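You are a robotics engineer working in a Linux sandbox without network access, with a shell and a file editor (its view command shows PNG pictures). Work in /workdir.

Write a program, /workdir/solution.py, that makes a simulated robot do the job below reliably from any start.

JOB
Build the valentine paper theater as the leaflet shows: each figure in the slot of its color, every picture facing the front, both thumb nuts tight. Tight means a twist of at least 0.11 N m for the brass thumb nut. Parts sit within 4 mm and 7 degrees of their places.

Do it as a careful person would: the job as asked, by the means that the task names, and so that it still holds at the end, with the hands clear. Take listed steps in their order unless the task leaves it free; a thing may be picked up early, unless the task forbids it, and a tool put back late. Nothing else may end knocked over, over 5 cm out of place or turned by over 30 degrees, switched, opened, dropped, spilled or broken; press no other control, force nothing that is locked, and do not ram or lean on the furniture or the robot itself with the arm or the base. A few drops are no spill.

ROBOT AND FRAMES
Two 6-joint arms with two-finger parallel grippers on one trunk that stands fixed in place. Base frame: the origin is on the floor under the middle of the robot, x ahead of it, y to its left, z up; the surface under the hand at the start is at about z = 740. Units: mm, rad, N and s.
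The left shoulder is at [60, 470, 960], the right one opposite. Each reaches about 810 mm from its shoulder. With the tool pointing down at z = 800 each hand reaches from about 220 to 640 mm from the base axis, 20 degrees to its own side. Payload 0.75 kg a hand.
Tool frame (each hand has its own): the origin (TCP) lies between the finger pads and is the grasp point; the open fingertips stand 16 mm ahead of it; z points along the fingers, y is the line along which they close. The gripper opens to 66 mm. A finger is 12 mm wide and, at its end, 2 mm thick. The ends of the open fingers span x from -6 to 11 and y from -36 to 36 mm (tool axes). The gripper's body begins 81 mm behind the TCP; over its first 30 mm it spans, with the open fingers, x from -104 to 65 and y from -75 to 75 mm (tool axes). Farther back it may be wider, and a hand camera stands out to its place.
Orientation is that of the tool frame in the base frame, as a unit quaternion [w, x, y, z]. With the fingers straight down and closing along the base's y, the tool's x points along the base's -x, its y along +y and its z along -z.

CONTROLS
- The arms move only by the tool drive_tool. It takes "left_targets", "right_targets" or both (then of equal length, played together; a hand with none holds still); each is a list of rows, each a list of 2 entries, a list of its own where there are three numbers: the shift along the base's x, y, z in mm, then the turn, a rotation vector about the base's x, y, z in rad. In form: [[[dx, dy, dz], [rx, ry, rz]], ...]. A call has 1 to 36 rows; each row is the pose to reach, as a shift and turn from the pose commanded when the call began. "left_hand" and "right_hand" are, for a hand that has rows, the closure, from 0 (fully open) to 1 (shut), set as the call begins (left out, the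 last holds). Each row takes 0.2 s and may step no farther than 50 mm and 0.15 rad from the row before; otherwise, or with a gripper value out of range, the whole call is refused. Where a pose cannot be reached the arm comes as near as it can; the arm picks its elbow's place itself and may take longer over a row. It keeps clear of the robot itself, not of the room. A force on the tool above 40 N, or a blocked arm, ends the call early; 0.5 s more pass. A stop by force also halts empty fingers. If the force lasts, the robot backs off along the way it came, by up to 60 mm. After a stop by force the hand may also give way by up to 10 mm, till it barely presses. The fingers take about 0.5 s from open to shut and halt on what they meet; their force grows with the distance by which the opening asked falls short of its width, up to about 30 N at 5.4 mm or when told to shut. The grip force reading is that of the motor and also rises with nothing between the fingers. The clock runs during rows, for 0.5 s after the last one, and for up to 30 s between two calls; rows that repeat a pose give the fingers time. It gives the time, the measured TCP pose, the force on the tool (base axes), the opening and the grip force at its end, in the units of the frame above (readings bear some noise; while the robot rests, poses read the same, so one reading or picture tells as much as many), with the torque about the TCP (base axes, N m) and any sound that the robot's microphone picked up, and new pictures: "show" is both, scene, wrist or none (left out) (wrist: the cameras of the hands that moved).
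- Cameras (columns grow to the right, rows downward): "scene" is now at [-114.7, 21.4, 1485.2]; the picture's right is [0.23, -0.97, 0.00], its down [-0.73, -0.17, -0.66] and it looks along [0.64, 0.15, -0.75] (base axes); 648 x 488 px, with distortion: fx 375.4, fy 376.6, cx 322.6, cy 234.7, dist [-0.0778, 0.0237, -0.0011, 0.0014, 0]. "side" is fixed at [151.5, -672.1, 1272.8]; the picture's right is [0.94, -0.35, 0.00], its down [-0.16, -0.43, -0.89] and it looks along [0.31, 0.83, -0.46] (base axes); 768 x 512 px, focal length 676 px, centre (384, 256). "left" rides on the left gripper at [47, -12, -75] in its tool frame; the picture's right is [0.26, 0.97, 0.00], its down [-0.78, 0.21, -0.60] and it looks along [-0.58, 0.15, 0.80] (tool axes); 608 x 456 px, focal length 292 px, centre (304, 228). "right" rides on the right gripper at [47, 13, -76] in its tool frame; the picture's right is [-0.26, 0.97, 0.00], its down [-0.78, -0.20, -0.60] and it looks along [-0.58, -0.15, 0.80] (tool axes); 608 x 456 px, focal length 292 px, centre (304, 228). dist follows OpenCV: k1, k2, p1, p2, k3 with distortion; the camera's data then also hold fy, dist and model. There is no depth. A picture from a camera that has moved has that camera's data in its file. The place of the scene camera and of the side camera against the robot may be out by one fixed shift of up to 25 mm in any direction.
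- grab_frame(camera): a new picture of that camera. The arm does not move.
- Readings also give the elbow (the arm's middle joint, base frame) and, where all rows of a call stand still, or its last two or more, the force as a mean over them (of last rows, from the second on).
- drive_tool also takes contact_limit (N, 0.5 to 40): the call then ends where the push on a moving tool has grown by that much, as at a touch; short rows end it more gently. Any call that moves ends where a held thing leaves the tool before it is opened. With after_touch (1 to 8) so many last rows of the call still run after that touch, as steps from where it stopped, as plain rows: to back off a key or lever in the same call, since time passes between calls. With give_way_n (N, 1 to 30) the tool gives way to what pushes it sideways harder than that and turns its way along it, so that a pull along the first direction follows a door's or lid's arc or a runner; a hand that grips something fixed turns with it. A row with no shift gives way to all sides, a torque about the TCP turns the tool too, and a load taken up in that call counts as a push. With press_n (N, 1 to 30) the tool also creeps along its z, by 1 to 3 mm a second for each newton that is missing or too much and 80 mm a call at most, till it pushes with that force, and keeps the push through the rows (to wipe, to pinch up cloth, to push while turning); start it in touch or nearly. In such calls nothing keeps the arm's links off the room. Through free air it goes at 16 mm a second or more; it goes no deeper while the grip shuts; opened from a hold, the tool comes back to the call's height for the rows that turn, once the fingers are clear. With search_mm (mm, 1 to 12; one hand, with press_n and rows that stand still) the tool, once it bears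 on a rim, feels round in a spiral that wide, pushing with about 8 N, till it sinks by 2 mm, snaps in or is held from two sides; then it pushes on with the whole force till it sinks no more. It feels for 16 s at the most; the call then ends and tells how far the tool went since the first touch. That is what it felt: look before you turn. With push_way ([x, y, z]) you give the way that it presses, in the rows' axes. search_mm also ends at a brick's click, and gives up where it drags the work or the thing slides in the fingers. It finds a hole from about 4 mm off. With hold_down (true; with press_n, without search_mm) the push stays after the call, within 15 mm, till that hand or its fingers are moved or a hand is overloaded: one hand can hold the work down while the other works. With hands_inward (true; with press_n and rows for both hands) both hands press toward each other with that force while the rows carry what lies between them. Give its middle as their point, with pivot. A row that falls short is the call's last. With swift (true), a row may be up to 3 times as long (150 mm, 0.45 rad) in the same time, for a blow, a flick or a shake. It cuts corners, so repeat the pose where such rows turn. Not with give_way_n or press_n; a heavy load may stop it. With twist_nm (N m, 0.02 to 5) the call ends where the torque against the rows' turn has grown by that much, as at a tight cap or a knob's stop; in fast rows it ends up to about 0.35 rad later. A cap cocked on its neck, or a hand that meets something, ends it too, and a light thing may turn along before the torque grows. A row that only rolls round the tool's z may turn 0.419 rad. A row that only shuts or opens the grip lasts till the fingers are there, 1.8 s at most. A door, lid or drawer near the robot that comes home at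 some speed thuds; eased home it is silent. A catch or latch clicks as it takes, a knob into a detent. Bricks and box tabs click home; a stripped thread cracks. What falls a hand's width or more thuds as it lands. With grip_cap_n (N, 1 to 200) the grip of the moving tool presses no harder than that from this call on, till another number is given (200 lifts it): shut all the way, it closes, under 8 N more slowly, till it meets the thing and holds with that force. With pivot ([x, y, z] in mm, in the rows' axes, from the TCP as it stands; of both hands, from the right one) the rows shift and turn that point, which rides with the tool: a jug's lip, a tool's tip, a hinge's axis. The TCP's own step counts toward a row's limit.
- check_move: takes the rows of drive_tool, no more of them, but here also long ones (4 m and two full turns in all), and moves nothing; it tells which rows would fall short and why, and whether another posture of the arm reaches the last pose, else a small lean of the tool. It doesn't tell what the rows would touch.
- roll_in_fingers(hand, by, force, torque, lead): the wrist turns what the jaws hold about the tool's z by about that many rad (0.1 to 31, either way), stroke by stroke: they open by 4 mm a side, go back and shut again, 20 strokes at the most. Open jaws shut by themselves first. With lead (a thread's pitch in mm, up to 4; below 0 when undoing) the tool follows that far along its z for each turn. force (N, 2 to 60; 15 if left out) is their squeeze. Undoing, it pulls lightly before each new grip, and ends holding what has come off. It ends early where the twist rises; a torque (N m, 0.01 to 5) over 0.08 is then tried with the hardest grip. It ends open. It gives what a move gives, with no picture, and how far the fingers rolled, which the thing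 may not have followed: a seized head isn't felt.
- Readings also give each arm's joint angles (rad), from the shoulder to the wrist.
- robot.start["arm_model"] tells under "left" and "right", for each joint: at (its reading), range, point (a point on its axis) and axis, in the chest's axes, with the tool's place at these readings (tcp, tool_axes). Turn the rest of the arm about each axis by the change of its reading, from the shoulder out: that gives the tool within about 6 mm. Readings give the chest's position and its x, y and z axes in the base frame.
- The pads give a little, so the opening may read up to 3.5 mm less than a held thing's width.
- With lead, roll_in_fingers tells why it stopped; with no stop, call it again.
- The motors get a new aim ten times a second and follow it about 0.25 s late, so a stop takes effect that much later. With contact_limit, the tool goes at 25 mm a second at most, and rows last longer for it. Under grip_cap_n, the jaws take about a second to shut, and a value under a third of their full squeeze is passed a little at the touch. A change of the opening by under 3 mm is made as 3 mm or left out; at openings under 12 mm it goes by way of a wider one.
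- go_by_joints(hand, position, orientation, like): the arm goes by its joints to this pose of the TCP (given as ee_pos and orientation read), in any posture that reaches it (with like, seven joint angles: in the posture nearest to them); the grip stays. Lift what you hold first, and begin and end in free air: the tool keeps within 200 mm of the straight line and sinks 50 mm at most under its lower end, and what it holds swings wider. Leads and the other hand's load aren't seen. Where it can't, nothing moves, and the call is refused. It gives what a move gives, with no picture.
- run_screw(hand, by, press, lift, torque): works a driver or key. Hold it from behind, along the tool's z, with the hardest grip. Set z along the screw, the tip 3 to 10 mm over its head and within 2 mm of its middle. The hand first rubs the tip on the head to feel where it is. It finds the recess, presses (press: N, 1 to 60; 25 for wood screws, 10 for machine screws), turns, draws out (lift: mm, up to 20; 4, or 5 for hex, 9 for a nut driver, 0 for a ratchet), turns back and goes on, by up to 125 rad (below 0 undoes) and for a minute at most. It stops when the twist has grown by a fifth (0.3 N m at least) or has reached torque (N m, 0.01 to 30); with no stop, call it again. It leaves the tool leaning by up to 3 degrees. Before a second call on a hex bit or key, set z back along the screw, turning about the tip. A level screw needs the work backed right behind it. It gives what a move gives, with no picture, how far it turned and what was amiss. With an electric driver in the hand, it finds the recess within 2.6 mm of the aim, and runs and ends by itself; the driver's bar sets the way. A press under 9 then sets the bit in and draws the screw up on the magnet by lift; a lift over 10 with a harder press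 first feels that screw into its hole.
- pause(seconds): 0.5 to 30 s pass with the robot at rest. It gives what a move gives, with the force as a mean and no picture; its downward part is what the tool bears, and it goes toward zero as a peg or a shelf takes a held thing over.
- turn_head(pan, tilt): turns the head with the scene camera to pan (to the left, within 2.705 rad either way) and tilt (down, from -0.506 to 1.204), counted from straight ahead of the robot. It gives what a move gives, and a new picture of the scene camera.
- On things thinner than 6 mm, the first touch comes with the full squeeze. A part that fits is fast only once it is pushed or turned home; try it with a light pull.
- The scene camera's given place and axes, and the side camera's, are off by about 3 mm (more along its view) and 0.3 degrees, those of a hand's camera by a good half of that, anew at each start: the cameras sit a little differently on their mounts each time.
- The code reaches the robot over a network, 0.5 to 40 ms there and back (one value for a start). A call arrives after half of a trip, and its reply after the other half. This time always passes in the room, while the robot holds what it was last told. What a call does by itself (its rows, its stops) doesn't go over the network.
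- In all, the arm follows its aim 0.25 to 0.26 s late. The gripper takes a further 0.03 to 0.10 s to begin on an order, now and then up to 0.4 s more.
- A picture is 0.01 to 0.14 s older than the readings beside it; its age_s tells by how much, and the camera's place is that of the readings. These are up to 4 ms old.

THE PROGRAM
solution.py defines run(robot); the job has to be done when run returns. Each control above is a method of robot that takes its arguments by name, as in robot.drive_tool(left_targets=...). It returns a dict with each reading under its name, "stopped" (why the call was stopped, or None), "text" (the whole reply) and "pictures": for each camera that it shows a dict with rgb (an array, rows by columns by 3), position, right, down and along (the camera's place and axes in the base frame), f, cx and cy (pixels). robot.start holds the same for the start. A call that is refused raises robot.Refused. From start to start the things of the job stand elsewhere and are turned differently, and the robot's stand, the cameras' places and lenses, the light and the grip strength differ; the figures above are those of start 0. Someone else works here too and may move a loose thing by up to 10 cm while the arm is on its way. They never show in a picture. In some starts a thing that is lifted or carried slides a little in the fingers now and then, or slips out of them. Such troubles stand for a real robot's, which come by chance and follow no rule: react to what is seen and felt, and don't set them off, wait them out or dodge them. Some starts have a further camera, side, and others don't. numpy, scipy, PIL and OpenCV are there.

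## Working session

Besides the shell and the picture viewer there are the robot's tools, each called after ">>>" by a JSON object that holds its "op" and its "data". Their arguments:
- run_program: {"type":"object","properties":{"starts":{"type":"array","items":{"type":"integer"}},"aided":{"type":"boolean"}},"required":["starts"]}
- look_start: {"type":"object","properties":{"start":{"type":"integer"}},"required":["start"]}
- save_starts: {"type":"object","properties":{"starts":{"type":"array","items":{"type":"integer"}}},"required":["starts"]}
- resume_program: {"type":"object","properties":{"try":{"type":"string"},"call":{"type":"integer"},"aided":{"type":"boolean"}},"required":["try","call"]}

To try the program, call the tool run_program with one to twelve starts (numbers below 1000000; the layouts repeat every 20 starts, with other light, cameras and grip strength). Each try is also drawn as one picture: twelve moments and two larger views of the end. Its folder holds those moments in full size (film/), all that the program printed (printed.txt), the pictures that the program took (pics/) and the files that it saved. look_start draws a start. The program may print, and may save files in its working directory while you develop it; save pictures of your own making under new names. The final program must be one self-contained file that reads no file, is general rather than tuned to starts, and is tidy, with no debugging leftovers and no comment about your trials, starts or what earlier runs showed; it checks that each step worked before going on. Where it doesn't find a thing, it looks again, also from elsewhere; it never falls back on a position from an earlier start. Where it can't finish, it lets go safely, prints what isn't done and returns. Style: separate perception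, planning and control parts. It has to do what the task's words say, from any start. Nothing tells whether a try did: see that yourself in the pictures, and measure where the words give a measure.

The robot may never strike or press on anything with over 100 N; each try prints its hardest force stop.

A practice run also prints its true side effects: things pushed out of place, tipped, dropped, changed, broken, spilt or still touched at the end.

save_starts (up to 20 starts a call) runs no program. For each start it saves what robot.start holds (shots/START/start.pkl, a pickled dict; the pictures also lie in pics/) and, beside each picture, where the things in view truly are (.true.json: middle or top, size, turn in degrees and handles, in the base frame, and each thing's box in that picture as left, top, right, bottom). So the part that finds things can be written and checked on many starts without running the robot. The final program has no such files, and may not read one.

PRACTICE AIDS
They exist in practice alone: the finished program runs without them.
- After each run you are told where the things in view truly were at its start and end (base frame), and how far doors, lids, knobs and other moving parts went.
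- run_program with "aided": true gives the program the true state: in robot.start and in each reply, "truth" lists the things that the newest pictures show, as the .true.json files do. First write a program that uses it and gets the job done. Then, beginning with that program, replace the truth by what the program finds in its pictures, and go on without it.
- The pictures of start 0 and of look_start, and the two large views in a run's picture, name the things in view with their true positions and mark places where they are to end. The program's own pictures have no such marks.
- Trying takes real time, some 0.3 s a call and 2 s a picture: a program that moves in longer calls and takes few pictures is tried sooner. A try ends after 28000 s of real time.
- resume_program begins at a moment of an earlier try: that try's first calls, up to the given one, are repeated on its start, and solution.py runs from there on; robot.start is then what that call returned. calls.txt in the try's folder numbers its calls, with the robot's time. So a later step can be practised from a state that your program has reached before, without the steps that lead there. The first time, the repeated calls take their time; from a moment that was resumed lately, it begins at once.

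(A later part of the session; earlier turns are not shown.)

View /workdir/tmp/a.png

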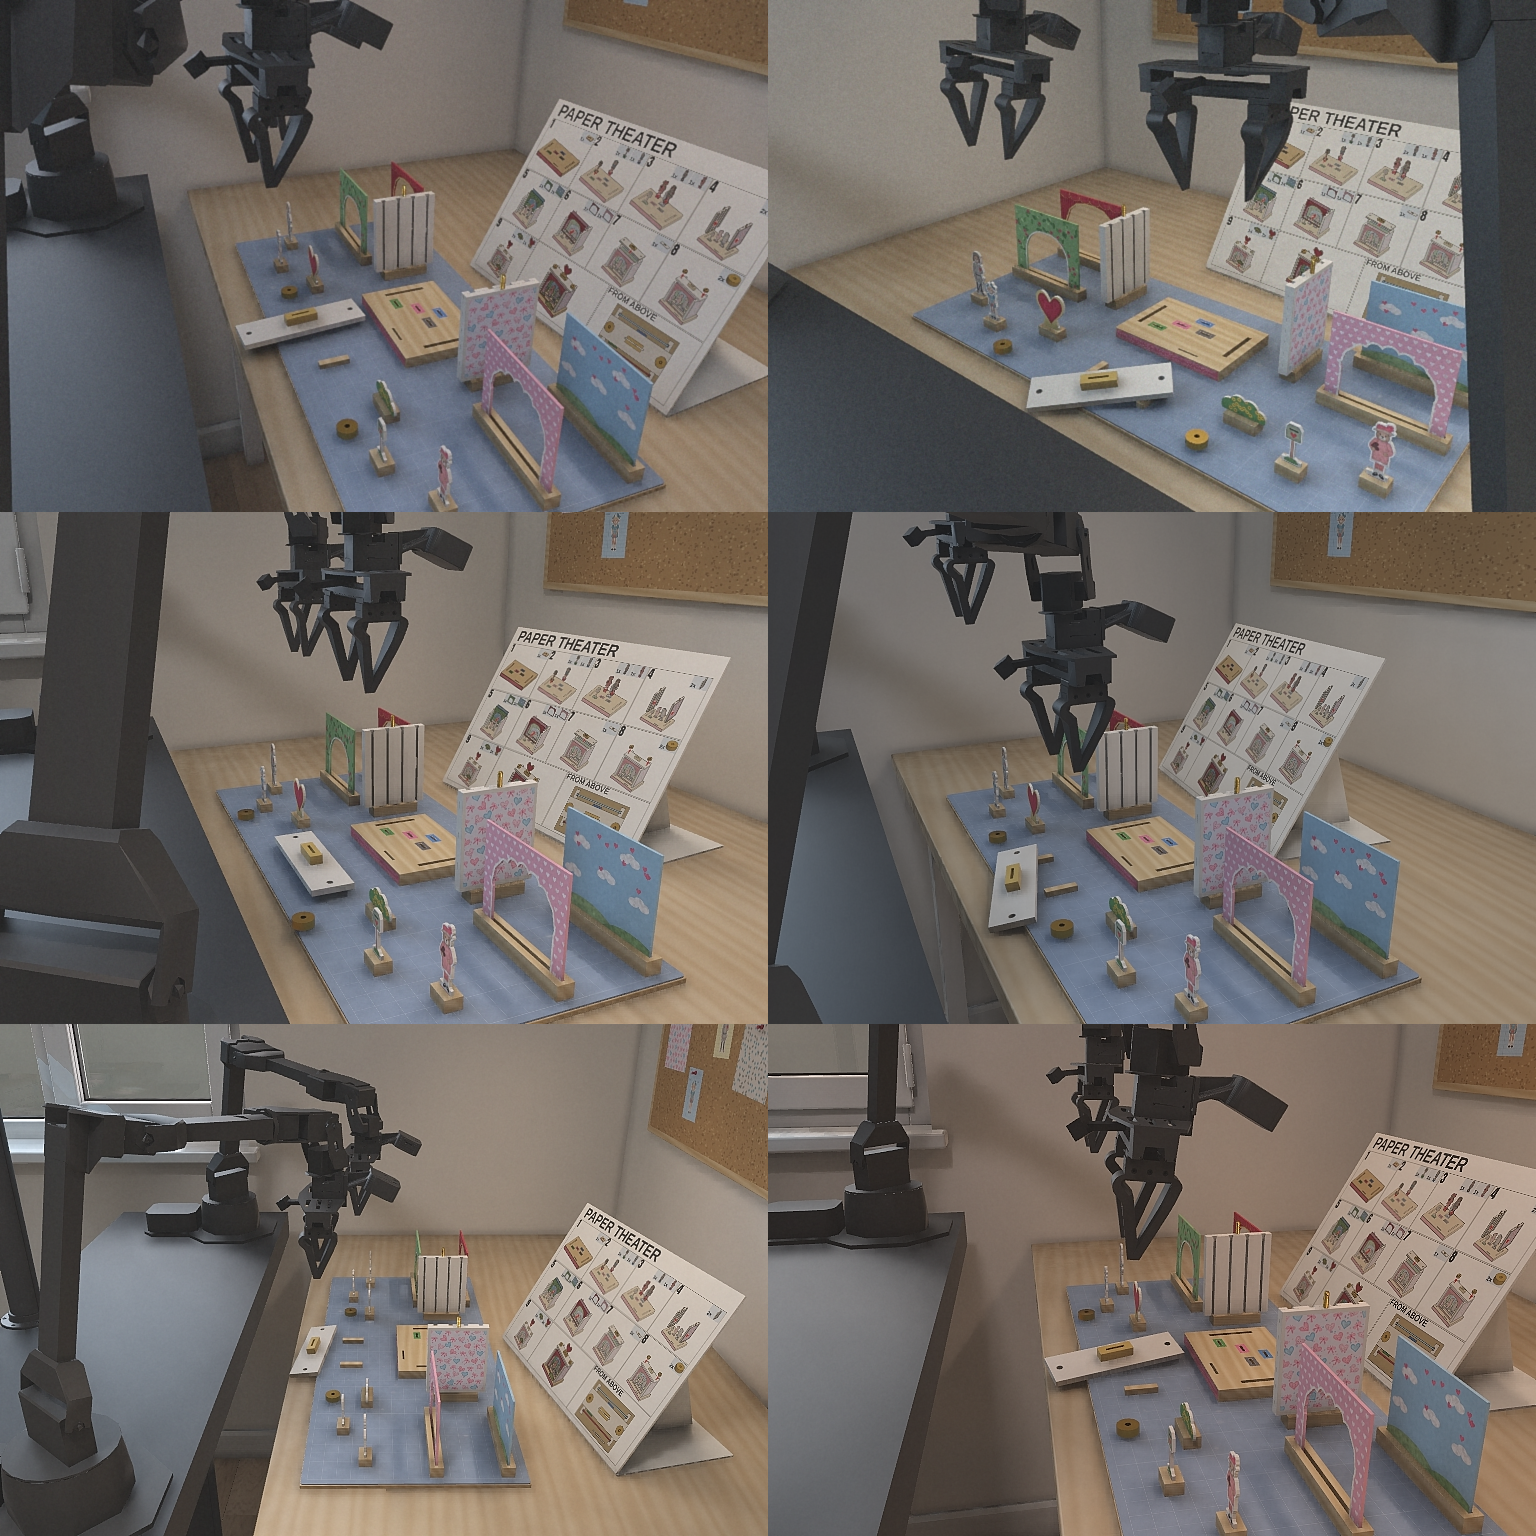

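View /workdir/tmp/b.png

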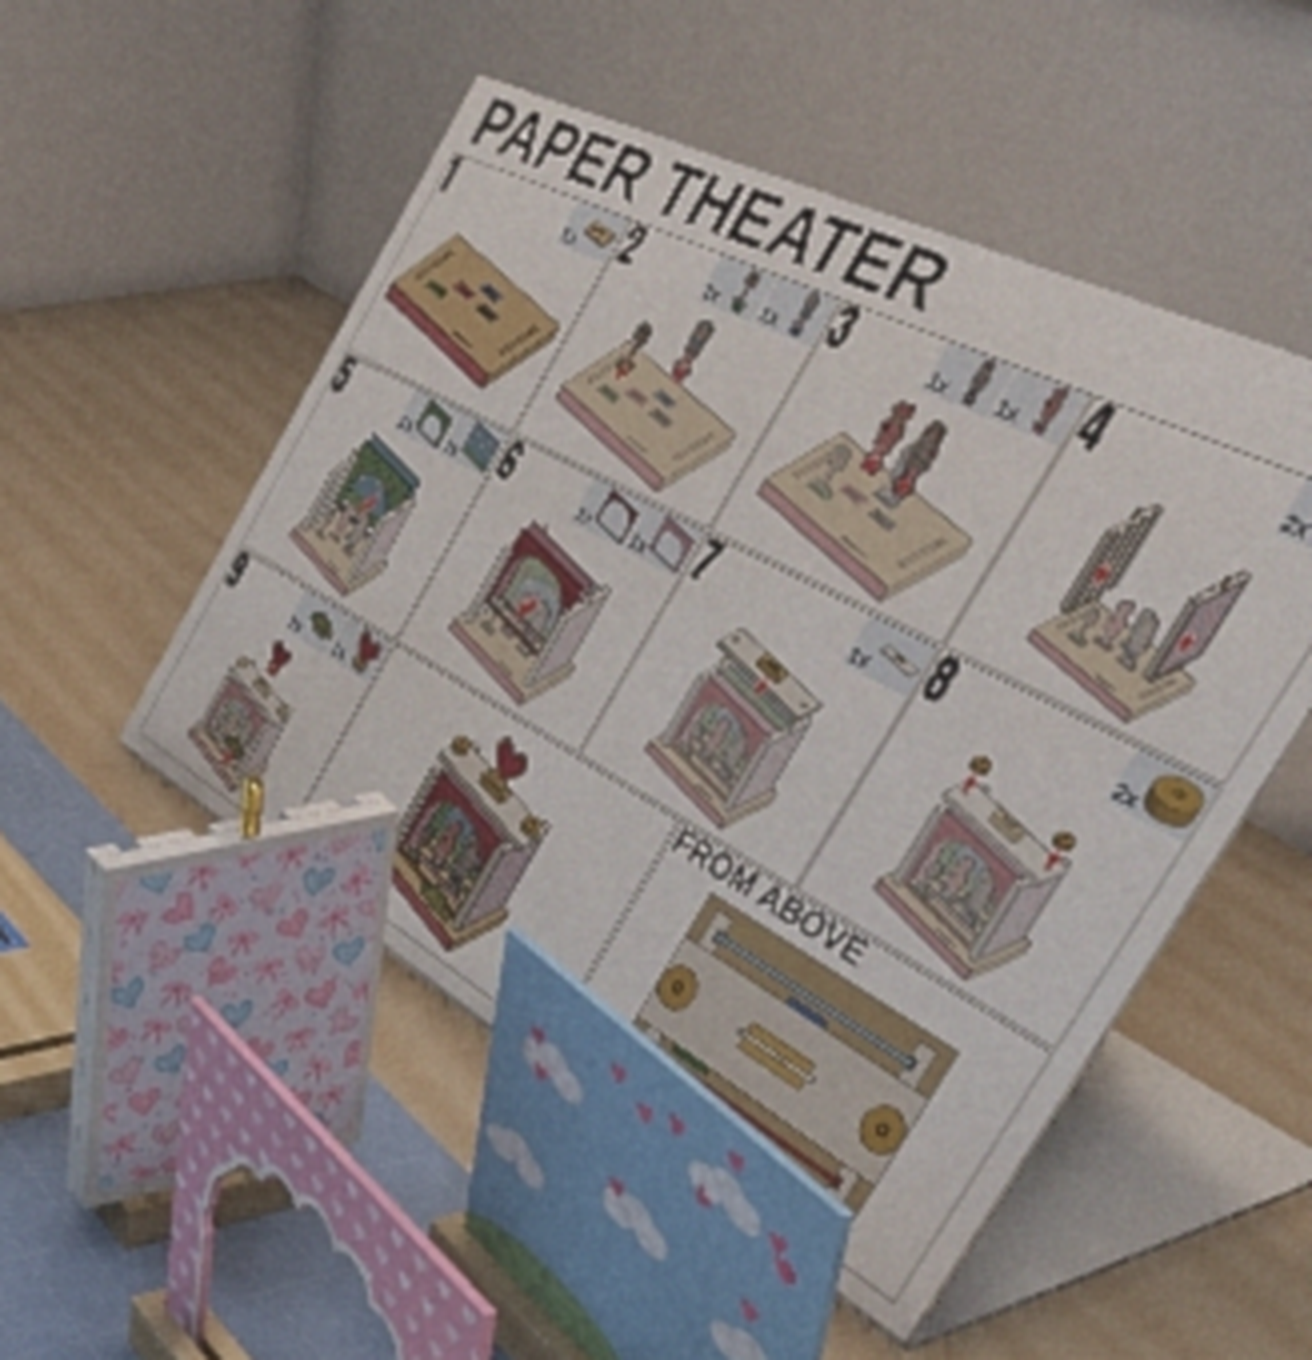

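```bash
cd /workdir; python3 -c "
import json,pickle,numpy as np,glob
ref=None
for s in range(20):
    d=pickle.load(open(f'shots/{s}/start.pkl','rb'))
    T={}
    for c in ['scene','side','left','right']:
        for t in json.load(open(f'shots/{s}/pics/000_{c}.true.json'))['things']:
            T[(t['name'],tuple(t['centre']))]=t
    b=[t for t in T.values() if 'board' in t['name']][0]
    B=np.array(b['centre'])*[1,1,0]
    print('start',s,b['centre'],b['yaw'],[ (t['name'][-4:],(np.array(t['centre'])-B).tolist(),t['yaw'],t['tilt'],t['foot_top_z']) for t in T.values() if 'roof' in t['name'] or 'nut' in t['name']])
    rest=sorted((t['name'],(np.array(t['centre'])-B).tolist(),t['yaw'],t['tilt'],t['size']) for t in T.values() if not('roof' in t['name'] or 'nut' in t['name']))
    if ref is None: ref=rest; print(ref)
    for r in rest:
        if r not in ref: print('    diff',r)
    p=d['pictures']; print('   ',[(c,p[c]['rgb'].shape,p[c]['f'],p[c].get('dist')) for c in p], p['scene']['position'],p['side']['position'])
"
```

```text
start 0 [460.0, 73.0, 752.0] -90.0 [('roof', [-119.0, 48.0, 766.0], 4.0, 0, [756.0, 776.0]), (' nut', [-113.0, 144.0, 754.0], -45.0, 0, [748.0, 760.0]), (' nut', [-124.0, -175.0, 754.0], 165.0, 0, [748.0, 760.0])]
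[('bear figure', [-70.0, -310.0, 790.0], -90.0, 0, [27.0, 3.0, 77.0]), ('blue project board', [0.0, 0.0, 752.0], -90.0, 0, [720.0, 320.0, 25.0]), ('blue sky flat', [130.0, -272.0, 810.0], -90.0, 0, [139.0, 3.0, 118.0]), ('green garden flat', [32.0, 272.0, 810.0], -90.0, 2, [139.0, 3.0, 118.0]), ('grooved side wall', [75.0, -148.0, 826.0], 90.0, 0, [12.0, 96.0, 149.0]), ('grooved side wall', [75.0, 148.0, 826.0], -90.0, 0, [12.0, 96.0, 149.0]), ('heart crest', [-70.0, 155.0, 783.0], -90.0, 0, [54.0, 3.0, 62.0]), ('lamb figure', [-105.0, 235.0, 786.0], -90.0, 0, [22.0, 3.0, 67.0]), ('mail box figure', [-105.0, -235.0, 781.0], -90.0, 0, [22.0, 3.0, 58.0]), ('pink hearts flat', [30.0, -272.0, 810.0], -90.0, 0, [139.0, 3.0, 118.0]), ('puppy figure', [-70.0, 309.0, 792.0], -90.0, 0, [26.0, 3.0, 80.0]), ('red curtain flat', [130.0, 272.0, 810.0], -90.0, 0, [139.0, 3.0, 118.0]), ('yellow flower bush', [-70.0, -155.0, 768.0], -90.0, 0, [58.0, 3.0, 33.0])]
    [('scene', (488, 648, 3), 375.4, array([-0.0778,  0.0237, -0.0011,  0.0014,  0.    ])), ('right', (456, 608, 3), 292.2, None), ('left', (456, 608, 3), 292.2, None), ('side', (512, 768, 3), 675.9, None)] [-114.7   21.4 1485.2] [ 151.5 -672.1 1272.8]
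start 1 [460.0, 23.0, 752.0] -90.0 [('roof', [-129.0, 9.0, 764.0], 130.0, 11, [740.0, 789.0]), (' nut', [-140.0, 175.0, 754.0], 146.0, 0, [748.0, 760.0]), (' nut', [-130.0, -135.0, 754.0], -90.0, 0, [748.0, 760.0])]
    [('scene', (488, 648, 3), 298.9, array([-0.0778,  0.0237, -0.0011,  0.0014,  0.    ])), ('right', (456, 608, 3), 292.2, None), ('left', (456, 608, 3), 292.2, None), ('side', (512, 768, 3), 703.4, None)] [-125.1   14.8 1471.8] [-182.9 -470.8 1243.7]
start 2 [410.0, 23.0, 752.0] -90.0 [('roof', [-100.0, 0.0, 766.0], -90.0, 0, [756.0, 776.0]), (' nut', [-140.0, 205.0, 754.0], -153.0, 0, [748.0, 760.0]), (' nut', [-150.0, -134.0, 754.0], 157.0, 0, [748.0, 760.0])]
    [('scene', (488, 648, 3), 290.8, array([-0.0778,  0.0237, -0.0011,  0.0014,  0.    ])), ('right', (456, 608, 3), 292.2, None), ('left', (456, 608, 3), 292.2, None), ('side', (512, 768, 3), 703.4, None)] [-132.6    8.1 1464.1] [  65.8 -761.9 1135. ]
start 3 [460.0, 73.0, 752.0] -90.0 [('roof', [-148.0, -13.0, 761.0], 72.0, 11, [741.0, 781.0]), (' nut', [-130.0, 135.0, 754.0], -90.0, 0, [748.0, 760.0]), (' nut', [-130.0, -135.0, 754.0], -90.0, 0, [748.0, 760.0])]
    [('scene', (488, 648, 3), 364.3, array([-0.0778,  0.0237, -0.0011,  0.0014,  0.    ])), ('right', (456, 608, 3), 292.2, None), ('left', (456, 608, 3), 292.2, None), ('side', (512, 768, 3), 703.4, None)] [-111.1   18.5 1489.5] [ 103.3 -696.6 1154.8]
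start 4 [460.0, 23.0, 752.0] -90.0 [('roof', [-171.0, 12.0, 756.0], 82.0, 10, [740.0, 772.0]), (' nut', [-109.0, 161.0, 754.0], -56.0, 0, [748.0, 760.0]), (' nut', [-126.0, -152.0, 754.0], -134.0, 0, [748.0, 760.0])]
    [('scene', (488, 648, 3), 288.6, array([-0.0778,  0.0237, -0.0011,  0.0014,  0.    ])), ('right', (456, 608, 3), 292.2, None), ('left', (456, 608, 3), 292.2, None), ('side', (512, 768, 3), 703.4, None)] [-109.6    8.4 1489.5] [  409.7 -1130.2  1393.9]
start 5 [510.0, 23.0, 752.0] -90.0 [('roof', [-120.0, 33.0, 765.0], 13.0, 11, [746.0, 783.0]), (' nut', [-140.0, 200.0, 754.0], 120.0, 0, [748.0, 760.0]), (' nut', [-130.0, -135.0, 754.0], -90.0, 0, [748.0, 760.0])]
    [('scene', (488, 648, 3), 282.6, array([-0.0778,  0.0237, -0.0011,  0.0014,  0.    ])), ('right', (456, 608, 3), 292.2, None), ('left', (456, 608, 3), 292.2, None), ('side', (512, 768, 3), 703.4, None)] [-1.2160e+02  1.0000e+00  1.4741e+03] [ 295.2 -770.8 1143.2]
start 6 [560.0, -27.0, 752.0] -90.0 [('roof', [-91.0, -1.0, 766.0], -105.0, 0, [756.0, 776.0]), (' nut', [-130.0, 135.0, 754.0], -90.0, 0, [748.0, 760.0]), (' nut', [-145.0, -179.0, 754.0], -153.0, 0, [748.0, 760.0])]
    [('scene', (488, 648, 3), 270.2, array([-0.0778,  0.0237, -0.0011,  0.0014,  0.    ])), ('right', (456, 608, 3), 292.2, None), ('left', (456, 608, 3), 292.2, None), ('side', (512, 768, 3), 703.4, None)] [-112.1   18.4 1487.9] [  -93.3 -1001.9  1273.1]
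start 7 [460.0, -27.0, 752.0] -90.0 [('roof', [-109.0, -4.0, 766.0], -112.0, 0, [756.0, 776.0]), (' nut', [-130.0, 135.0, 754.0], -90.0, 0, [748.0, 760.0]), (' nut', [-146.0, -165.0, 754.0], 36.0, 0, [748.0, 760.0])]
    [('scene', (488, 648, 3), 342.6, array([-0.0778,  0.0237, -0.0011,  0.0014,  0.    ])), ('right', (456, 608, 3), 292.2, None), ('left', (456, 608, 3), 292.2, None), ('side', (512, 768, 3), 644.5, None)] [-1.0830e+02 -9.0000e-01  1.4909e+03] [ 183.2 -765.8 1237.3]
start 8 [460.0, -27.0, 752.0] -90.0 [('roof', [-100.0, 0.0, 766.0], -90.0, 0, [756.0, 776.0]), (' nut', [-130.0, 135.0, 754.0], -90.0, 0, [748.0, 760.0]), (' nut', [-130.0, -135.0, 754.0], -90.0, 0, [748.0, 760.0])]
    [('scene', (488, 648, 3), 326.8, array([-0.0778,  0.0237, -0.0011,  0.0014,  0.    ])), ('right', (456, 608, 3), 292.2, None), ('left', (456, 608, 3), 292.2, None), ('side', (512, 768, 3), 703.4, None)] [-1.1720e+02  2.0000e-01  1.4789e+03] [  21.6 -727.6 1228. ]
start 9 [460.0, 73.0, 752.0] -90.0 [('roof', [-145.0, -4.0, 761.0], -94.0, 11, [745.0, 777.0]), (' nut', [-130.0, 135.0, 754.0], -90.0, 0, [748.0, 760.0]), (' nut', [-130.0, -135.0, 754.0], -90.0, 0, [748.0, 760.0])]
    [('scene', (488, 648, 3), 282.7, array([-0.0778,  0.0237, -0.0011,  0.0014,  0.    ])), ('right', (456, 608, 3), 292.2, None), ('left', (456, 608, 3), 292.2, None), ('side', (512, 768, 3), 663.4, None)] [-117.9    6.7 1478.4] [ 454.1 -700.6 1184.5]
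start 10 [510.0, 23.0, 752.0] -90.0 [('roof', [-100.0, 0.0, 766.0], -90.0, 0, [756.0, 776.0]), (' nut', [-119.0, 123.0, 754.0], 144.0, 0, [748.0, 760.0]), (' nut', [-133.0, -182.0, 754.0], 98.0, 0, [748.0, 760.0])]
    [('scene', (488, 648, 3), 305.4, array([-0.0778,  0.0237, -0.0011,  0.0014,  0.    ])), ('right', (456, 608, 3), 292.2, None), ('left', (456, 608, 3), 292.2, None), ('side', (512, 768, 3), 703.4, None)] [-105.2   22.2 1500.2] [ 187.1 -767.8 1125.6]
start 11 [460.0, 73.0, 752.0] -90.0 [('roof', [-165.0, -5.0, 757.0], -86.0, 13, [740.0, 774.0]), (' nut', [-126.0, 189.0, 754.0], 146.0, 0, [748.0, 760.0]), (' nut', [-130.0, -135.0, 754.0], -90.0, 0, [748.0, 760.0])]
    [('scene', (488, 648, 3), 290.1, array([-0.0778,  0.0237, -0.0011,  0.0014,  0.    ])), ('right', (456, 608, 3), 292.2, None), ('left', (456, 608, 3), 292.2, None), ('side', (512, 768, 3), 703.4, None)] [-128.2   23.5 1470.8] [ 222.9 -697.7 1182.3]
start 12 [460.0, -27.0, 752.0] -90.0 [('roof', [-100.0, 0.0, 766.0], -90.0, 0, [756.0, 776.0]), (' nut', [-130.0, 135.0, 754.0], -90.0, 0, [748.0, 760.0]), (' nut', [-130.0, -135.0, 754.0], -90.0, 0, [748.0, 760.0])]
    [('scene', (488, 648, 3), 313.4, array([-0.0778,  0.0237, -0.0011,  0.0014,  0.    ])), ('right', (456, 608, 3), 292.2, None), ('left', (456, 608, 3), 292.2, None), ('side', (512, 768, 3), 681.7, None)] [-121.4    2.7 1474.3] [ 125.1 -729.  1247.2]
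start 13 [460.0, -27.0, 752.0] -90.0 [('roof', [-100.0, 0.0, 766.0], -90.0, 0, [756.0, 776.0]), (' nut', [-137.0, 145.0, 754.0], -54.0, 0, [748.0, 760.0]), (' nut', [-130.0, -135.0, 754.0], -90.0, 0, [748.0, 760.0])]
    [('scene', (488, 648, 3), 351.8, array([-0.0778,  0.0237, -0.0011,  0.0014,  0.    ])), ('right', (456, 608, 3), 292.2, None), ('left', (456, 608, 3), 292.2, None), ('side', (512, 768, 3), 703.4, None)] [-112.1  -12.1 1486.5] [ 585.  -836.4 1069.5]
start 14 [510.0, 23.0, 752.0] -90.0 [('roof', [-100.0, 0.0, 766.0], -90.0, 0, [756.0, 776.0]), (' nut', [-130.0, 135.0, 754.0], -90.0, 0, [748.0, 760.0]), (' nut', [-125.0, -173.0, 754.0], -34.0, 0, [748.0, 760.0])]
    [('scene', (488, 648, 3), 371.9, array([-0.0778,  0.0237, -0.0011,  0.0014,  0.    ])), ('right', (456, 608, 3), 292.2, None), ('left', (456, 608, 3), 292.2, None), ('side', (512, 768, 3), 703.4, None)] [-106.5   -7.1 1494.2] [  100.  -1021.9  1404. ]
start 15 [560.0, -27.0, 752.0] -90.0 [('roof', [-100.0, 0.0, 766.0], -90.0, 0, [756.0, 776.0]), (' nut', [-135.0, 169.0, 754.0], -119.0, 0, [748.0, 760.0]), (' nut', [-130.0, -135.0, 754.0], -90.0, 0, [748.0, 760.0])]
    [('scene', (488, 648, 3), 316.2, array([-0.0778,  0.0237, -0.0011,  0.0014,  0.    ])), ('right', (456, 608, 3), 292.2, None), ('left', (456, 608, 3), 292.2, None), ('side', (512, 768, 3), 703.4, None)] [-115.7    1.5 1480.7] [  55.4 -676.  1096.2]
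start 16 [460.0, 73.0, 752.0] -90.0 [('roof', [-100.0, 0.0, 766.0], -90.0, 0, [756.0, 776.0]), (' nut', [-150.0, 174.0, 754.0], 109.0, 0, [748.0, 760.0]), (' nut', [-137.0, -179.0, 754.0], -30.0, 0, [748.0, 760.0])]
    [('scene', (488, 648, 3), 296.1, array([-0.0778,  0.0237, -0.0011,  0.0014,  0.    ])), ('right', (456, 608, 3), 292.2, None), ('left', (456, 608, 3), 292.2, None), ('side', (512, 768, 3), 703.4, None)] [-104.2    3.1 1497.7] [ 563.9 -724.2 1052.4]
start 17 [560.0, 23.0, 752.0] -90.0 [('roof', [-122.0, -2.0, 763.0], 45.0, 4, [748.0, 779.0]), (' nut', [-150.0, 125.0, 754.0], 148.0, 0, [748.0, 760.0]), (' nut', [-130.0, -135.0, 754.0], -90.0, 0, [748.0, 760.0])]
    [('scene', (488, 648, 3), 333.6, array([-0.0778,  0.0237, -0.0011,  0.0014,  0.    ])), ('right', (456, 608, 3), 292.2, None), ('left', (456, 608, 3), 292.2, None), ('side', (512, 768, 3), 703.4, None)] [-101.1    1.6 1503.8] [ -55.7 -988.2 1276.5]
start 18 [410.0, -27.0, 752.0] -90.0 [('roof', [-100.0, 0.0, 766.0], -90.0, 0, [756.0, 776.0]), (' nut', [-113.0, 144.0, 754.0], -108.0, 0, [748.0, 760.0]), (' nut', [-133.0, -167.0, 754.0], 28.0, 0, [748.0, 760.0])]
    [('scene', (488, 648, 3), 310.9, array([-0.0778,  0.0237, -0.0011,  0.0014,  0.    ])), ('right', (456, 608, 3), 292.2, None), ('left', (456, 608, 3), 292.2, None), ('side', (512, 768, 3), 629.8, None)] [-112.1   11.8 1486.3] [ 609.9 -748.3 1257.6]
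start 19 [460.0, 73.0, 752.0] -90.0 [('roof', [-119.0, 46.0, 766.0], -20.0, 0, [756.0, 776.0]), (' nut', [-101.0, 182.0, 754.0], 133.0, 0, [748.0, 760.0]), (' nut', [-121.0, -169.0, 754.0], -170.0, 0, [748.0, 760.0])]
    [('scene', (488, 648, 3), 335.9, array([-0.0778,  0.0237, -0.0011,  0.0014,  0.    ])), ('right', (456, 608, 3), 292.2, None), ('left', (456, 608, 3), 292.2, None), ('side', (512, 768, 3), 691.8, None)] [-109.6   12.6 1490.1] [-227.  -420.8 1053.6]
```

>>> {"op": "look_start", "data": {"start": 3}}

```text
time: 0.0
left_ee_pos: [304.4, 180.3, 1073.4]
left_orientation: [-0.006, 0.003, 1.0, 0.007]
left_force: [-0.7, -0.1, 1.0]
left_ft_torque: [0.0, 0.0, -0.03]
left_gripper_width: 66.1
left_grip_force: 0.1
left_joint angles: [0.869, 0.08, 0.0, 1.428, 0.0, 1.653, 0.864]
left_elbow: [114.0, 406.1, 1254.0]
right_ee_pos: [344.9, -66.9, 957.8]
right_orientation: [-0.007, -0.004, 1.0, -0.01]
right_force: [0.3, 0.1, 1.0]
right_ft_torque: [0.01, -0.01, 0.01]
right_gripper_width: 66.1
right_grip_force: 0.1
right_joint angles: [0.955, 0.518, 0.0, 1.166, 0.0, 1.482, 0.946]
right_elbow: [176.2, -306.1, 1190.9]
chest position: [0.1, -0.2, 960.0]
chest axes: [[1.0, 0.0004, 0.0], [-0.0004, 1.0, 0.0], [0.0, 0.0, 1.0]]
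head pan, tilt: [0.19, 0.805]
pictures: runs/002_start3/pics/000_scene.png, runs/002_start3/pics/000_right.png, runs/002_start3/pics/000_left.png, runs/002_start3/pics/000_side.png
```

View /workdir/runs/002_start3/pics/000_right.png

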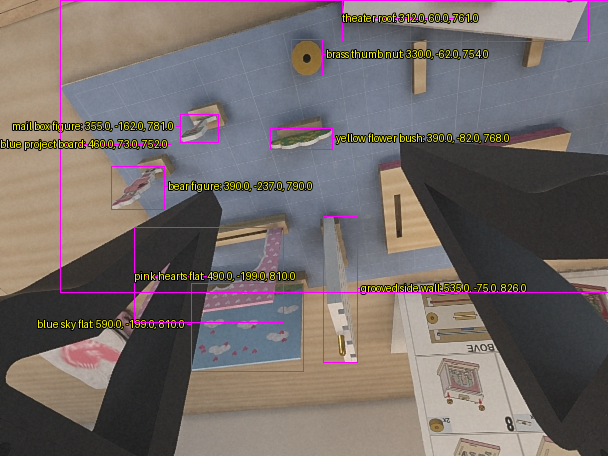

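```bash
cd /workdir; python3 -c "
from PIL import Image
ims=[Image.open(f'/workdir/shots/{s}/pics/000_{c}.png').resize((912,684),Image.LANCZOS) for s,c in [(3,'right'),(4,'left'),(15,'right'),(15,'left')]]
W=Image.new('RGB',(912*2,684*2))
for i,im in enumerate(ims): W.paste(im,((i%2)*912,(i//2)*684))
W.save('/workdir/tmp/a.png')
"
```

```text
(no output)
```

View /workdir/tmp/a.png

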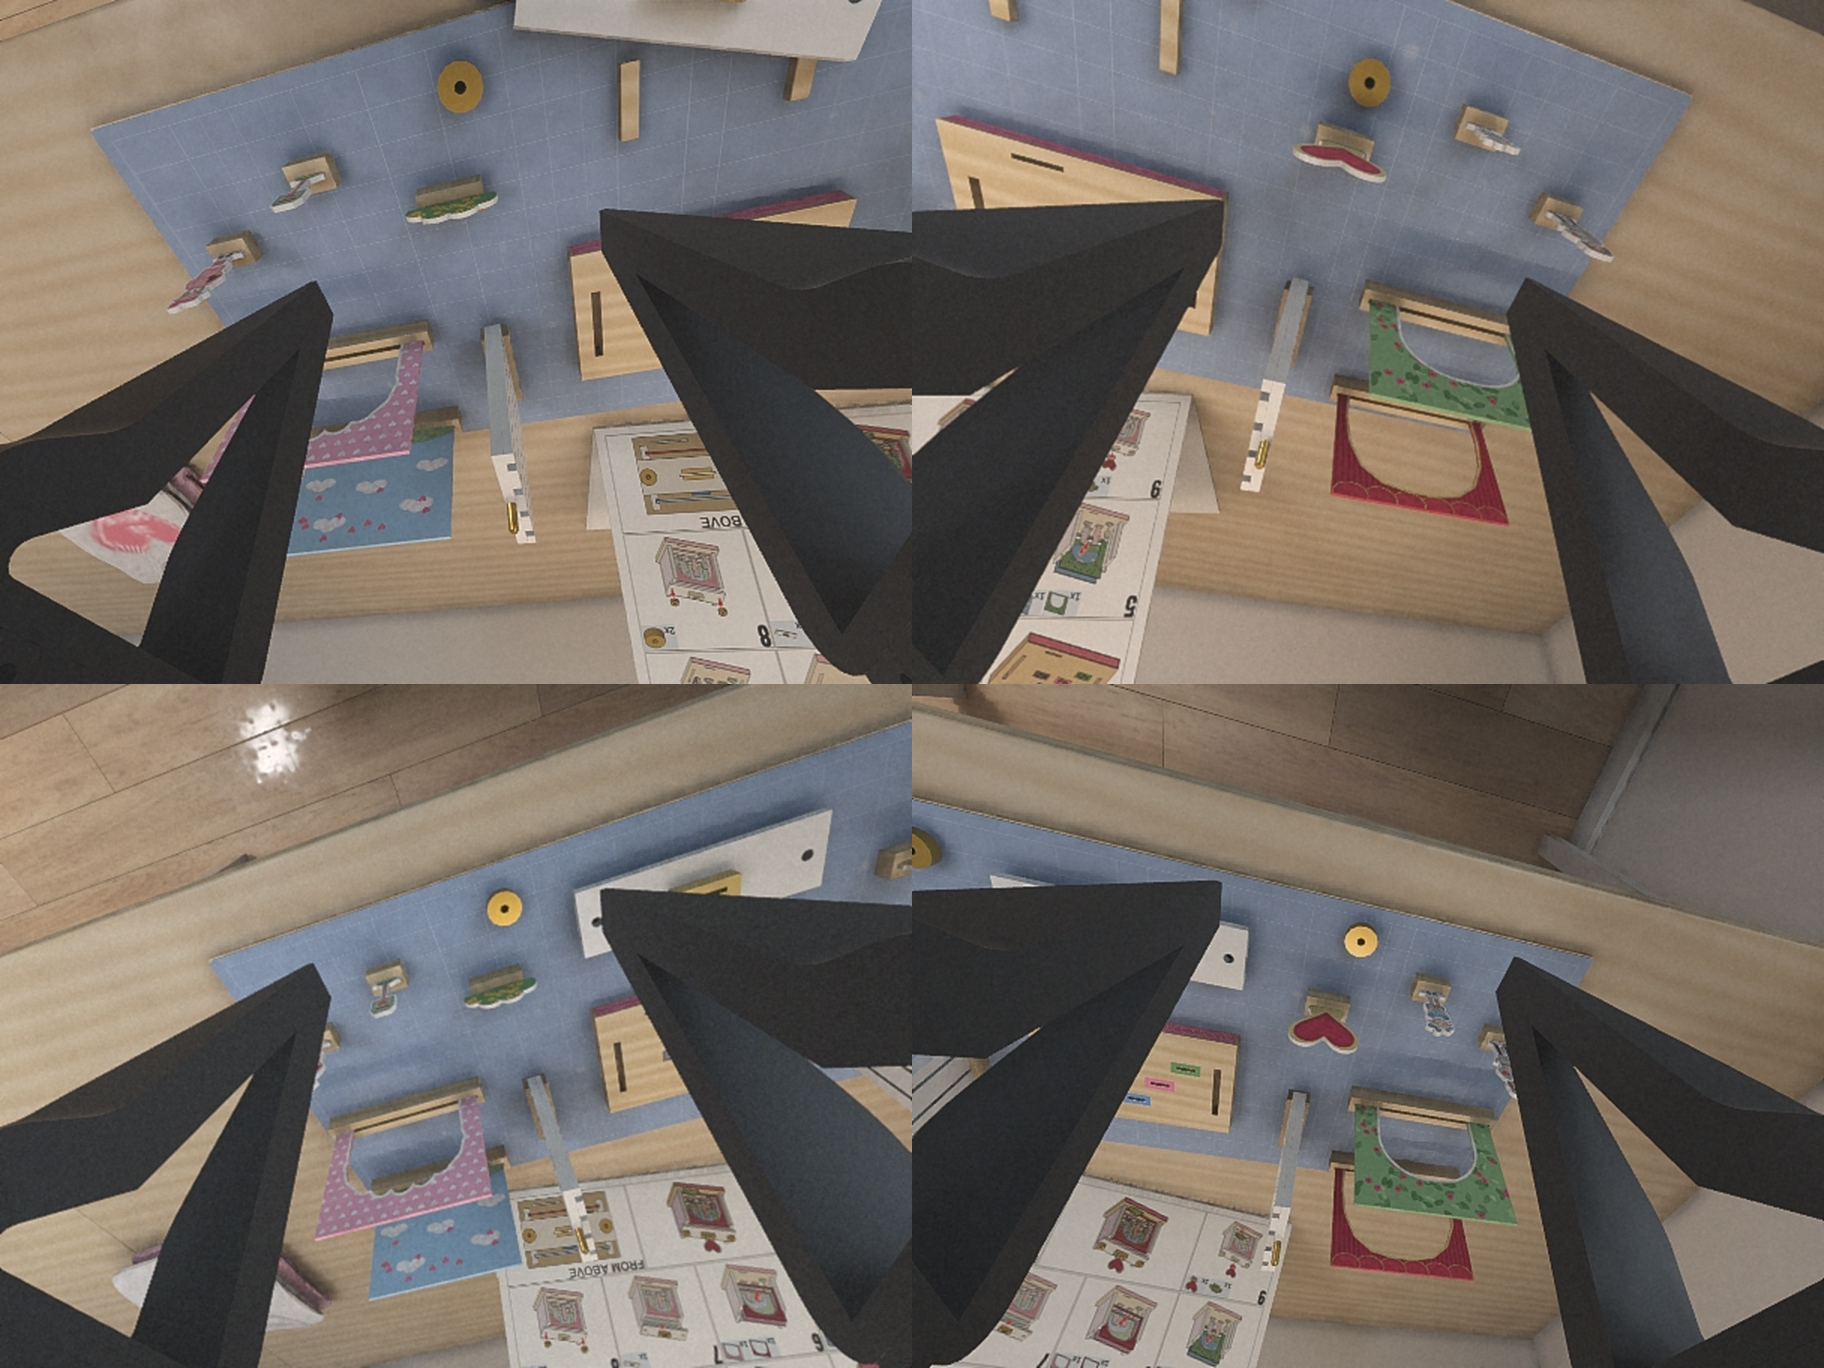

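```bash
cd /workdir; cat > solution.py <<'EOF'
import numpy as np, pickle, os, time
from scipy.spatial.transform import Rotation as Rot
LOG=[]
def R_of(q): return Rot.from_quat([q[1],q[2],q[3],q[0]]).as_matrix()
DOWN=np.diag([-1.,1,-1])
def run(robot):
    print(os.getcwd(), os.listdir('.'), os.cpu_count())
    st={'r':robot.start}
    print([k for k in robot.start])
    B=[t for t in robot.start['truth'] if 'board' in t['name']][0]['centre'] if isinstance(robot.start['truth'],list) else None
    print(robot.start['truth'] if B is None else B)
    B=np.array([410.,-27,0])
    def go(h,p,R,show=None,**kw):
        r=st['r']; p0=np.array(r[h+'_ee_pos']); R0=R_of(r[h+'_orientation'])
        d=np.array(p)-p0; w=Rot.from_matrix(R@R0.T).as_rotvec()
        n=int(max(1,np.ceil(np.linalg.norm(d)/30),np.ceil(np.linalg.norm(w)/0.1)))
        rows=[[list(d*(i+1)/n),list(w*(i+1)/n)] for i in range(n)]
        rows+= [rows[-1]]*2
        a={h+'_targets':rows}; a.update(kw)
        if show: a['show']=show
        t=time.time()
        r=robot.drive_tool(**a); st['r']=r
        print('go',h,p,'->',r[h+'_ee_pos'],np.degrees(Rot.from_matrix(R_of(r[h+'_orientation'])@R.T).as_rotvec()).round(1),r['stopped'],round(time.time()-t,2),r['time'])
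        LOG.append(r)
        return r
    ry=lambda a: Rot.from_euler('y',a,degrees=True).as_matrix()
    rz=lambda a: Rot.from_euler('z',a,degrees=True).as_matrix()
    r=go('right',[330,-300,1050],DOWN)
    print(r['text'])
    for y in (90,-10,-110):
        for z,x in ((1050,170),(960,130)):
            r=go('left',B+[x,y+20,z],ry(-25)@DOWN,show='wrist')
    print(r['text'])
    print({k:v for k,v in r.items() if k not in('pictures','text')})
    r=go('left',B+[0,0,1000],DOWN,show='wrist')
    r=go('left',B+[0,0,900],DOWN,show='wrist')
    r=go('left',B+[0,0,830],DOWN,show='wrist')
    r=go('left',B+[0,0,830],rz(-90)@DOWN,show='wrist',left_hand=1.0)
    r=go('left',B+[0,0,1000],rz(-90)@DOWN,show='both')
    pickle.dump(LOG,open('log.pkl','wb'))
EOF
```

```text
(no output)
```

>>> {"op": "run_program", "data": {"starts": [18], "aided": true}}

```text
start 18: the program ran to its end; ended at 15 s after 12 calls; force stops 0; side effects: none; picture: runs/003_start18/film.png
truly, at the start (base frame, mm): grooved side wall middle [485.0, 121.0, 826.0], turned -90.0 degrees; grooved side wall middle [485.0, -175.0, 826.0], turned 90.0 degrees; blue sky flat middle [540.0, -299.0, 810.0], turned -90.0 degrees; green garden flat middle [442.0, 245.0, 810.0], turned -90.0 degrees; pink hearts flat middle [440.0, -299.0, 810.0], turned -90.0 degrees; red curtain flat middle [540.0, 245.0, 810.0], turned -90.0 degrees; bear figure middle [340.0, -337.0, 790.0], turned -90.0 degrees; puppy figure middle [340.0, 282.0, 792.0], turned -90.0 degrees; lamb figure middle [305.0, 208.0, 786.0], turned -90.0 degrees; mail box figure middle [305.0, -262.0, 781.0], turned -90.0 degrees; yellow flower bush middle [340.0, -182.0, 768.0], turned -90.0 degrees; theater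 roof middle [310.0, -27.0, 766.0], turned -90.0 degrees; heart crest middle [340.0, 128.0, 783.0], turned -90.0 degrees; brass thumb nut middle [297.0, 117.0, 754.0], turned -108.0 degrees; brass thumb nut middle [277.0, -194.0, 754.0], turned 28.0 degrees; blue project board middle [410.0, -27.0, 752.0], turned -90.0 degrees
truly, at the end (base frame, mm): grooved side wall middle [485.0, 121.0, 826.0], turned -90.0 degrees; grooved side wall middle [485.0, -175.0, 826.0], turned 90.0 degrees; blue sky flat middle [540.0, -299.0, 810.0], turned -90.0 degrees; green garden flat middle [442.0, 245.0, 810.0], turned -90.0 degrees; pink hearts flat middle [440.0, -299.0, 810.0], turned -90.0 degrees; red curtain flat middle [540.0, 245.0, 810.0], turned -90.0 degrees; bear figure middle [340.0, -337.0, 790.0], turned -90.0 degrees; puppy figure middle [340.0, 282.0, 792.0], turned -90.0 degrees; lamb figure middle [305.0, 208.0, 786.0], turned -90.0 degrees; mail box figure middle [305.0, -262.0, 781.0], turned -90.0 degrees; yellow flower bush middle [340.0, -182.0, 768.0], turned -90.0 degrees; theater roof middle [310.0, -27.0, 766.0], turned -90.0 degrees; heart crest middle [340.0, 128.0, 783.0], turned -90.0 degrees; brass thumb nut middle [297.0, 117.0, 754.0], turned -108.0 degrees; brass thumb nut middle [277.0, -194.0, 754.0], turned 28.0 degrees; theater stage middle [451.0, -27.0, 756.0], turned -90.0 degrees
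: 90.0, 'tilt': 0, 'foot_top_z': [751.0, 900.0]}, {'name': 'blue sky flat', 'centre': [540.0, -299.0, 810.0], 'size': [139.0, 3.0, 118.0], 'yaw': -90.0, 'tilt': 0, 'foot_top_z': [751.0, 869.0]}, {'name': 'green garden flat', 'centre': [442.0, 245.0, 810.0], 'size': [139.0, 3.0, 118.0], 'yaw': -90.0, 'tilt': 2, 'foot_top_z': [751.0, 869.0]}, {'name': 'pink hearts flat', 'centre': [440.0, -299.0, 810.0], 'size': [139.0, 3.0, 118.0], 'yaw': -90.0, 'tilt': 0, 'foot_top_z': [751.0, 869.0]}, {'name': 'red curtain flat', 'centre': [540.0, 245.0, 810.0], 'size': [139.0, 3.0, 118.0], 'yaw': -90.0, 'tilt': 0, 'foot_top_z': [751.0, 869.0]}, {'name': 'bear figure', 'centre': [340.0, -337.0, 790.0], 'size': [27.0, 3.0, 77.0], 'yaw': -90.0, 'tilt': 0, 'foot_top_z': [752.0, 829.0]}, {'name': 'puppy figure', 'centre': [340.0, 282.0, 792.0], 'size': [26.0, 3.0, 80.0], 'yaw': -90.0, 'tilt': 0, 'foot_top_z': [752.0, 832.0]}, {'name': 'lamb figure', 'centre': [305.0, 208.0, 786.0], 'size': [22.0, 3.0, 67.0], 'yaw': -90.0, 'tilt': 0, 'foot_top_z': [752.0, 819.0]}, {'name': 'mail box figure', 'centre': [305.0, -262.0, 781.0], 'size': [22.0, 3.0, 58.0], 'yaw': -90.0, 'tilt': 0, 'foot_top_z': [752.0, 810.0]}, {'name': 'yellow flower bush', 'centre': [340.0, -182.0, 768.0], 'size': [58.0, 3.0, 33.0], 'yaw': -90.0, 'tilt': 0, 'foot_top_z': [752.0, 785.0]}, {'name': 'theater roof', 'centre': [310.0, -27.0, 766.0], 'size': [172.0, 52.0, 20.0], 'yaw': -90.0, 'tilt': 0, 'foot_top_z': [756.0, 776.0]}, {'name': 'heart crest', 'centre': [340.0, 128.0, 783.0], 'size': [54.0, 3.0, 62.0], 'yaw': -90.0, 'tilt': 0, 'foot_top_z': [752.0, 814.0]}, {'name': 'brass thumb nut', 'centre': [297.0, 117.0, 754.0], 'size': [25.0, 25.0, 12.0], 'yaw': -108.0, 'tilt': 0, 'foot_top_z': [748.0, 760.0]}, {'name': 'brass thumb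 nut', 'centre': [277.0, -194.0, 754.0], 'size': [25.0, 25.0, 12.0], 'yaw': 28.0, 'tilt': 0, 'foot_top_z': [748.0, 760.0]}, {'name': 'paper theater leaflet', 'centre': [707.0, 83.0, 873.0], 'size': [420.0, 193.0, 265.0], 'yaw': -88.0, 'tilt': 0, 'foot_top_z': [740.0, 1005.0]}]}
go left [ 410.  -27. 1000.] -> [538.9, 57.3, 974.0] [  0.1 -24.   -0.3] None 2.79 9.7
go left [410. -27. 900.] -> [506.9, 40.4, 959.9] [  0.  -18.6  -0.3] None 2.47 10.6
go left [410. -27. 830.] -> [415.0, -18.4, 837.8] [ 0.1 -1.7  0.3] None 3.87 12.5
go left [410. -27. 830.] -> [412.2, -19.8, 836.5] [-0.8 -0.6 72.9] None 3.2 13.9
go left [ 410.  -27. 1000.] -> [410.9, -18.9, 837.0] [-0.3 -0.3 68.8] None 3.55 14.6
```

```bash
cd /workdir; ls -R runs/003_start18 | head -60; cut -c1-400 runs/003_start18/printed.txt | head -90; cat runs/003_start18/calls.txt | cut -c1-200
```

```text
runs/003_start18:
calls.txt
film
film.png
log.pkl
pics
printed.txt
solution.py

runs/003_start18/film:
00_0s.png
01_0s.png
02_6s.png
03_6s.png
04_6s.png
05_13s.png
06_13s.png
07_15s.png
08_15s.png
09_15s.png
10_15s.png
11_15s.png

runs/003_start18/pics:
000_left.json
000_left.png
000_right.json
000_right.png
000_scene.json
000_scene.png
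000_side.json
000_side.png
002_left.json
002_left.png
003_left.json
003_left.png
005_left.json
005_left.png
006_left.json
006_left.png
007_left.json
007_left.png
008_left.json
008_left.png
009_left.json
009_left.png
010_left.json
010_left.png
011_left.json
011_left.png
013_left.json
013_left.png
014_left.json
014_left.png
014_scene.json
014_scene.png
/workdir/runs/003_start18 ['.link', 'solution.py', 'printed.txt', 'pics'] 2
['stopped', 'text', 'time', 'left_ee_pos', 'left_orientation', 'left_force', 'left_ft_torque', 'left_gripper_width', 'left_grip_force', 'left_joint angles', 'left_elbow', 'right_ee_pos', 'right_orientation', 'right_force', 'right_ft_torque', 'right_gripper_width', 'right_grip_force', 'right_joint angles', 'right_elbow', 'chest position', 'chest axes', 'head pan, tilt', 'truth', 'pictures', 'arm_mo
[410.0, -27.0, 752.0]
go right [330, -300, 1050] -> [331.3, -298.2, 1052.4] [ 0.3  0.1 -0.3] None 5.64 2.1
time: 2.1
left_ee_pos: [342.1, 88.2, 1000.7]
left_orientation: [-0.005, 0.003, 1.0, 0.009]
left_force: [1.4, -1.4, -0.7]
left_mean force: [1.32, -1.38, 0.38]
left_ft_torque: [-0.09, 0.0, -0.02]
left_gripper_width: 66.0
left_grip_force: 0.1
left_joint angles: [0.935, 0.429, 0.0, 1.168, -0.002, 1.566, 0.929]
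left_elbow: [166.1, 325.9, 1208.0]
right_ee_pos: [331.3, -298.2, 1052.4]
right_orientation: [-0.001, 0.003, 1.0, 0.003]
right_force: [5.7, 3.5, 2.6]
right_mean force: [5.2, 3.58, 1.96]
right_ft_torque: [-0.01, -0.1, -0.05]
right_gripper_width: 66.0
right_grip_force: 0.1
right_joint angles: [0.56, -0.127, 0.0, 1.742, 0.009, 1.525, 0.564]
right_elbow: [77.9, -458.9, 1264.8]
right joints allow a turn about the tool's z of: [2.443, -3.491]
chest position: [-0.0, 0.0, 960.0]
chest axes: [[1.0, 0.0, 0.0], [0.0, 1.0, 0.0], [0.0, 0.0, 1.0]]
head pan, tilt: [0.124, 0.838]
go left [ 580.   83. 1050.] -> [498.3, 83.8, 1033.1] [ 0.   9.3 -0.2] None 4.98 4.1
go left [540.  83. 960.] -> [539.0, 82.8, 953.8] [ 0.7  0.5 -0.7] None 5.21 5.8
go left [ 580.  -17. 1050.] -> [550.8, 67.0, 977.2] [ 0.  -0.4  0.4] None 3.94 6.8
go left [540. -17. 960.] -> [549.9, 65.7, 976.7] [ 0.1 -0.4  0.2] None 1.84 7.5
go left [ 580. -117. 1050.] -> [549.0, 64.2, 977.3] [ 0.  -0.4  0.4] None 2.13 8.3
go left [ 540. -117.  960.] -> [547.4, 61.8, 975.7] [-0.  -0.3  0.2] None 2.2 9.0
time: 9.0
left_ee_pos: [547.4, 61.8, 975.7]
left_orientation: [0.219, -0.002, 0.976, 0.0]
left_force: [-3.1, 2.4, 0.7]
left_ft_torque: [-0.05, -0.02, -0.02]
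left_gripper_width: 66.0
left_grip_force: 0.1
left_joint angles: [0.792, 1.025, 0.0, 0.237, -0.311, 1.562, 0.749]
left_elbow: [261.7, 265.0, 1065.0]
left hand out of reach, approached as far as the arm can: row 1 (row 1: the arm is stretched; short by 25.0 mm and 0.0 rad)
right_ee_pos: [330.5, -299.0, 1052.1]
right_orientation: [-0.002, 0.003, 1.0, 0.003]
right_force: [4.2, 2.9, 1.6]
right_ft_torque: [-0.02, -0.06, -0.07]
right_gripper_width: 66.0
right_grip_force: 0.0
right_joint angles: [0.559, -0.129, 0.0, 1.744, 0.009, 1.527, 0.562]
right_elbow: [76.8, -459.1, 1265.0]
left joints allow a turn about the tool's z of: [3.665, -2.269]
chest position: [-0.0, 0.0, 960.0]
chest axes: [[1.0, 0.0, 0.0], [0.0, 1.0, 0.0], [0.0, 0.0, 1.0]]
head pan, tilt: [0.124, 0.838]
{'stopped': None, 'time': 9.0, 'left_ee_pos': [547.4, 61.8, 975.7], 'left_orientation': [0.219, -0.002, 0.976, 0.0], 'left_force': [-3.1, 2.4, 0.7], 'left_ft_torque': [-0.05, -0.02, -0.02], 'left_gripper_width': 66.0, 'left_grip_force': 0.1, 'left_joint angles': [0.792, 1.025, 0.0, 0.237, -0.311, 1.562, 0.749], 'left_elbow': [261.7, 265.0, 1065.0], 'left hand out of reach, approached as far as the
go left [ 410.  -27. 1000.] -> [538.9, 57.3, 974.0] [  0.1 -24.   -0.3] None 2.79 9.7
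go left [410. -27. 900.] -> [506.9, 40.4, 959.9] [  0.  -18.6  -0.3] None 2.47 10.6
go left [410. -27. 830.] -> [415.0, -18.4, 837.8] [ 0.1 -1.7  0.3] None 3.87 12.5
go left [410. -27. 830.] -> [412.2, -19.8, 836.5] [-0.8 -0.6 72.9] None 3.2 13.9
go left [ 410.  -27. 1000.] -> [410.9, -18.9, 837.0] [-0.3 -0.3 68.8] None 3.55 14.6
1 2.1 s drive_tool
2 4.1 s drive_tool
3 5.8 s drive_tool
4 6.8 s drive_tool
5 7.5 s drive_tool
6 8.3 s drive_tool
7 9.0 s drive_tool
8 9.7 s drive_tool
9 10.6 s drive_tool
10 12.5 s drive_tool
11 13.9 s drive_tool
12 14.6 s drive_tool
```

```bash
cd /workdir; python3 -c "
from PIL import Image
d='runs/003_start18/pics/'
ims=[Image.open(d+n+'_left.png').rotate(180).resize((912,684),Image.LANCZOS) for n in ['002','003','010','011']]
W=Image.new('RGB',(912*2,684*2))
for i,im in enumerate(ims): W.paste(im,((i%2)*912,(i//2)*684))
W.save('/workdir/tmp/a.png')
"
```

```text
(no output)
```

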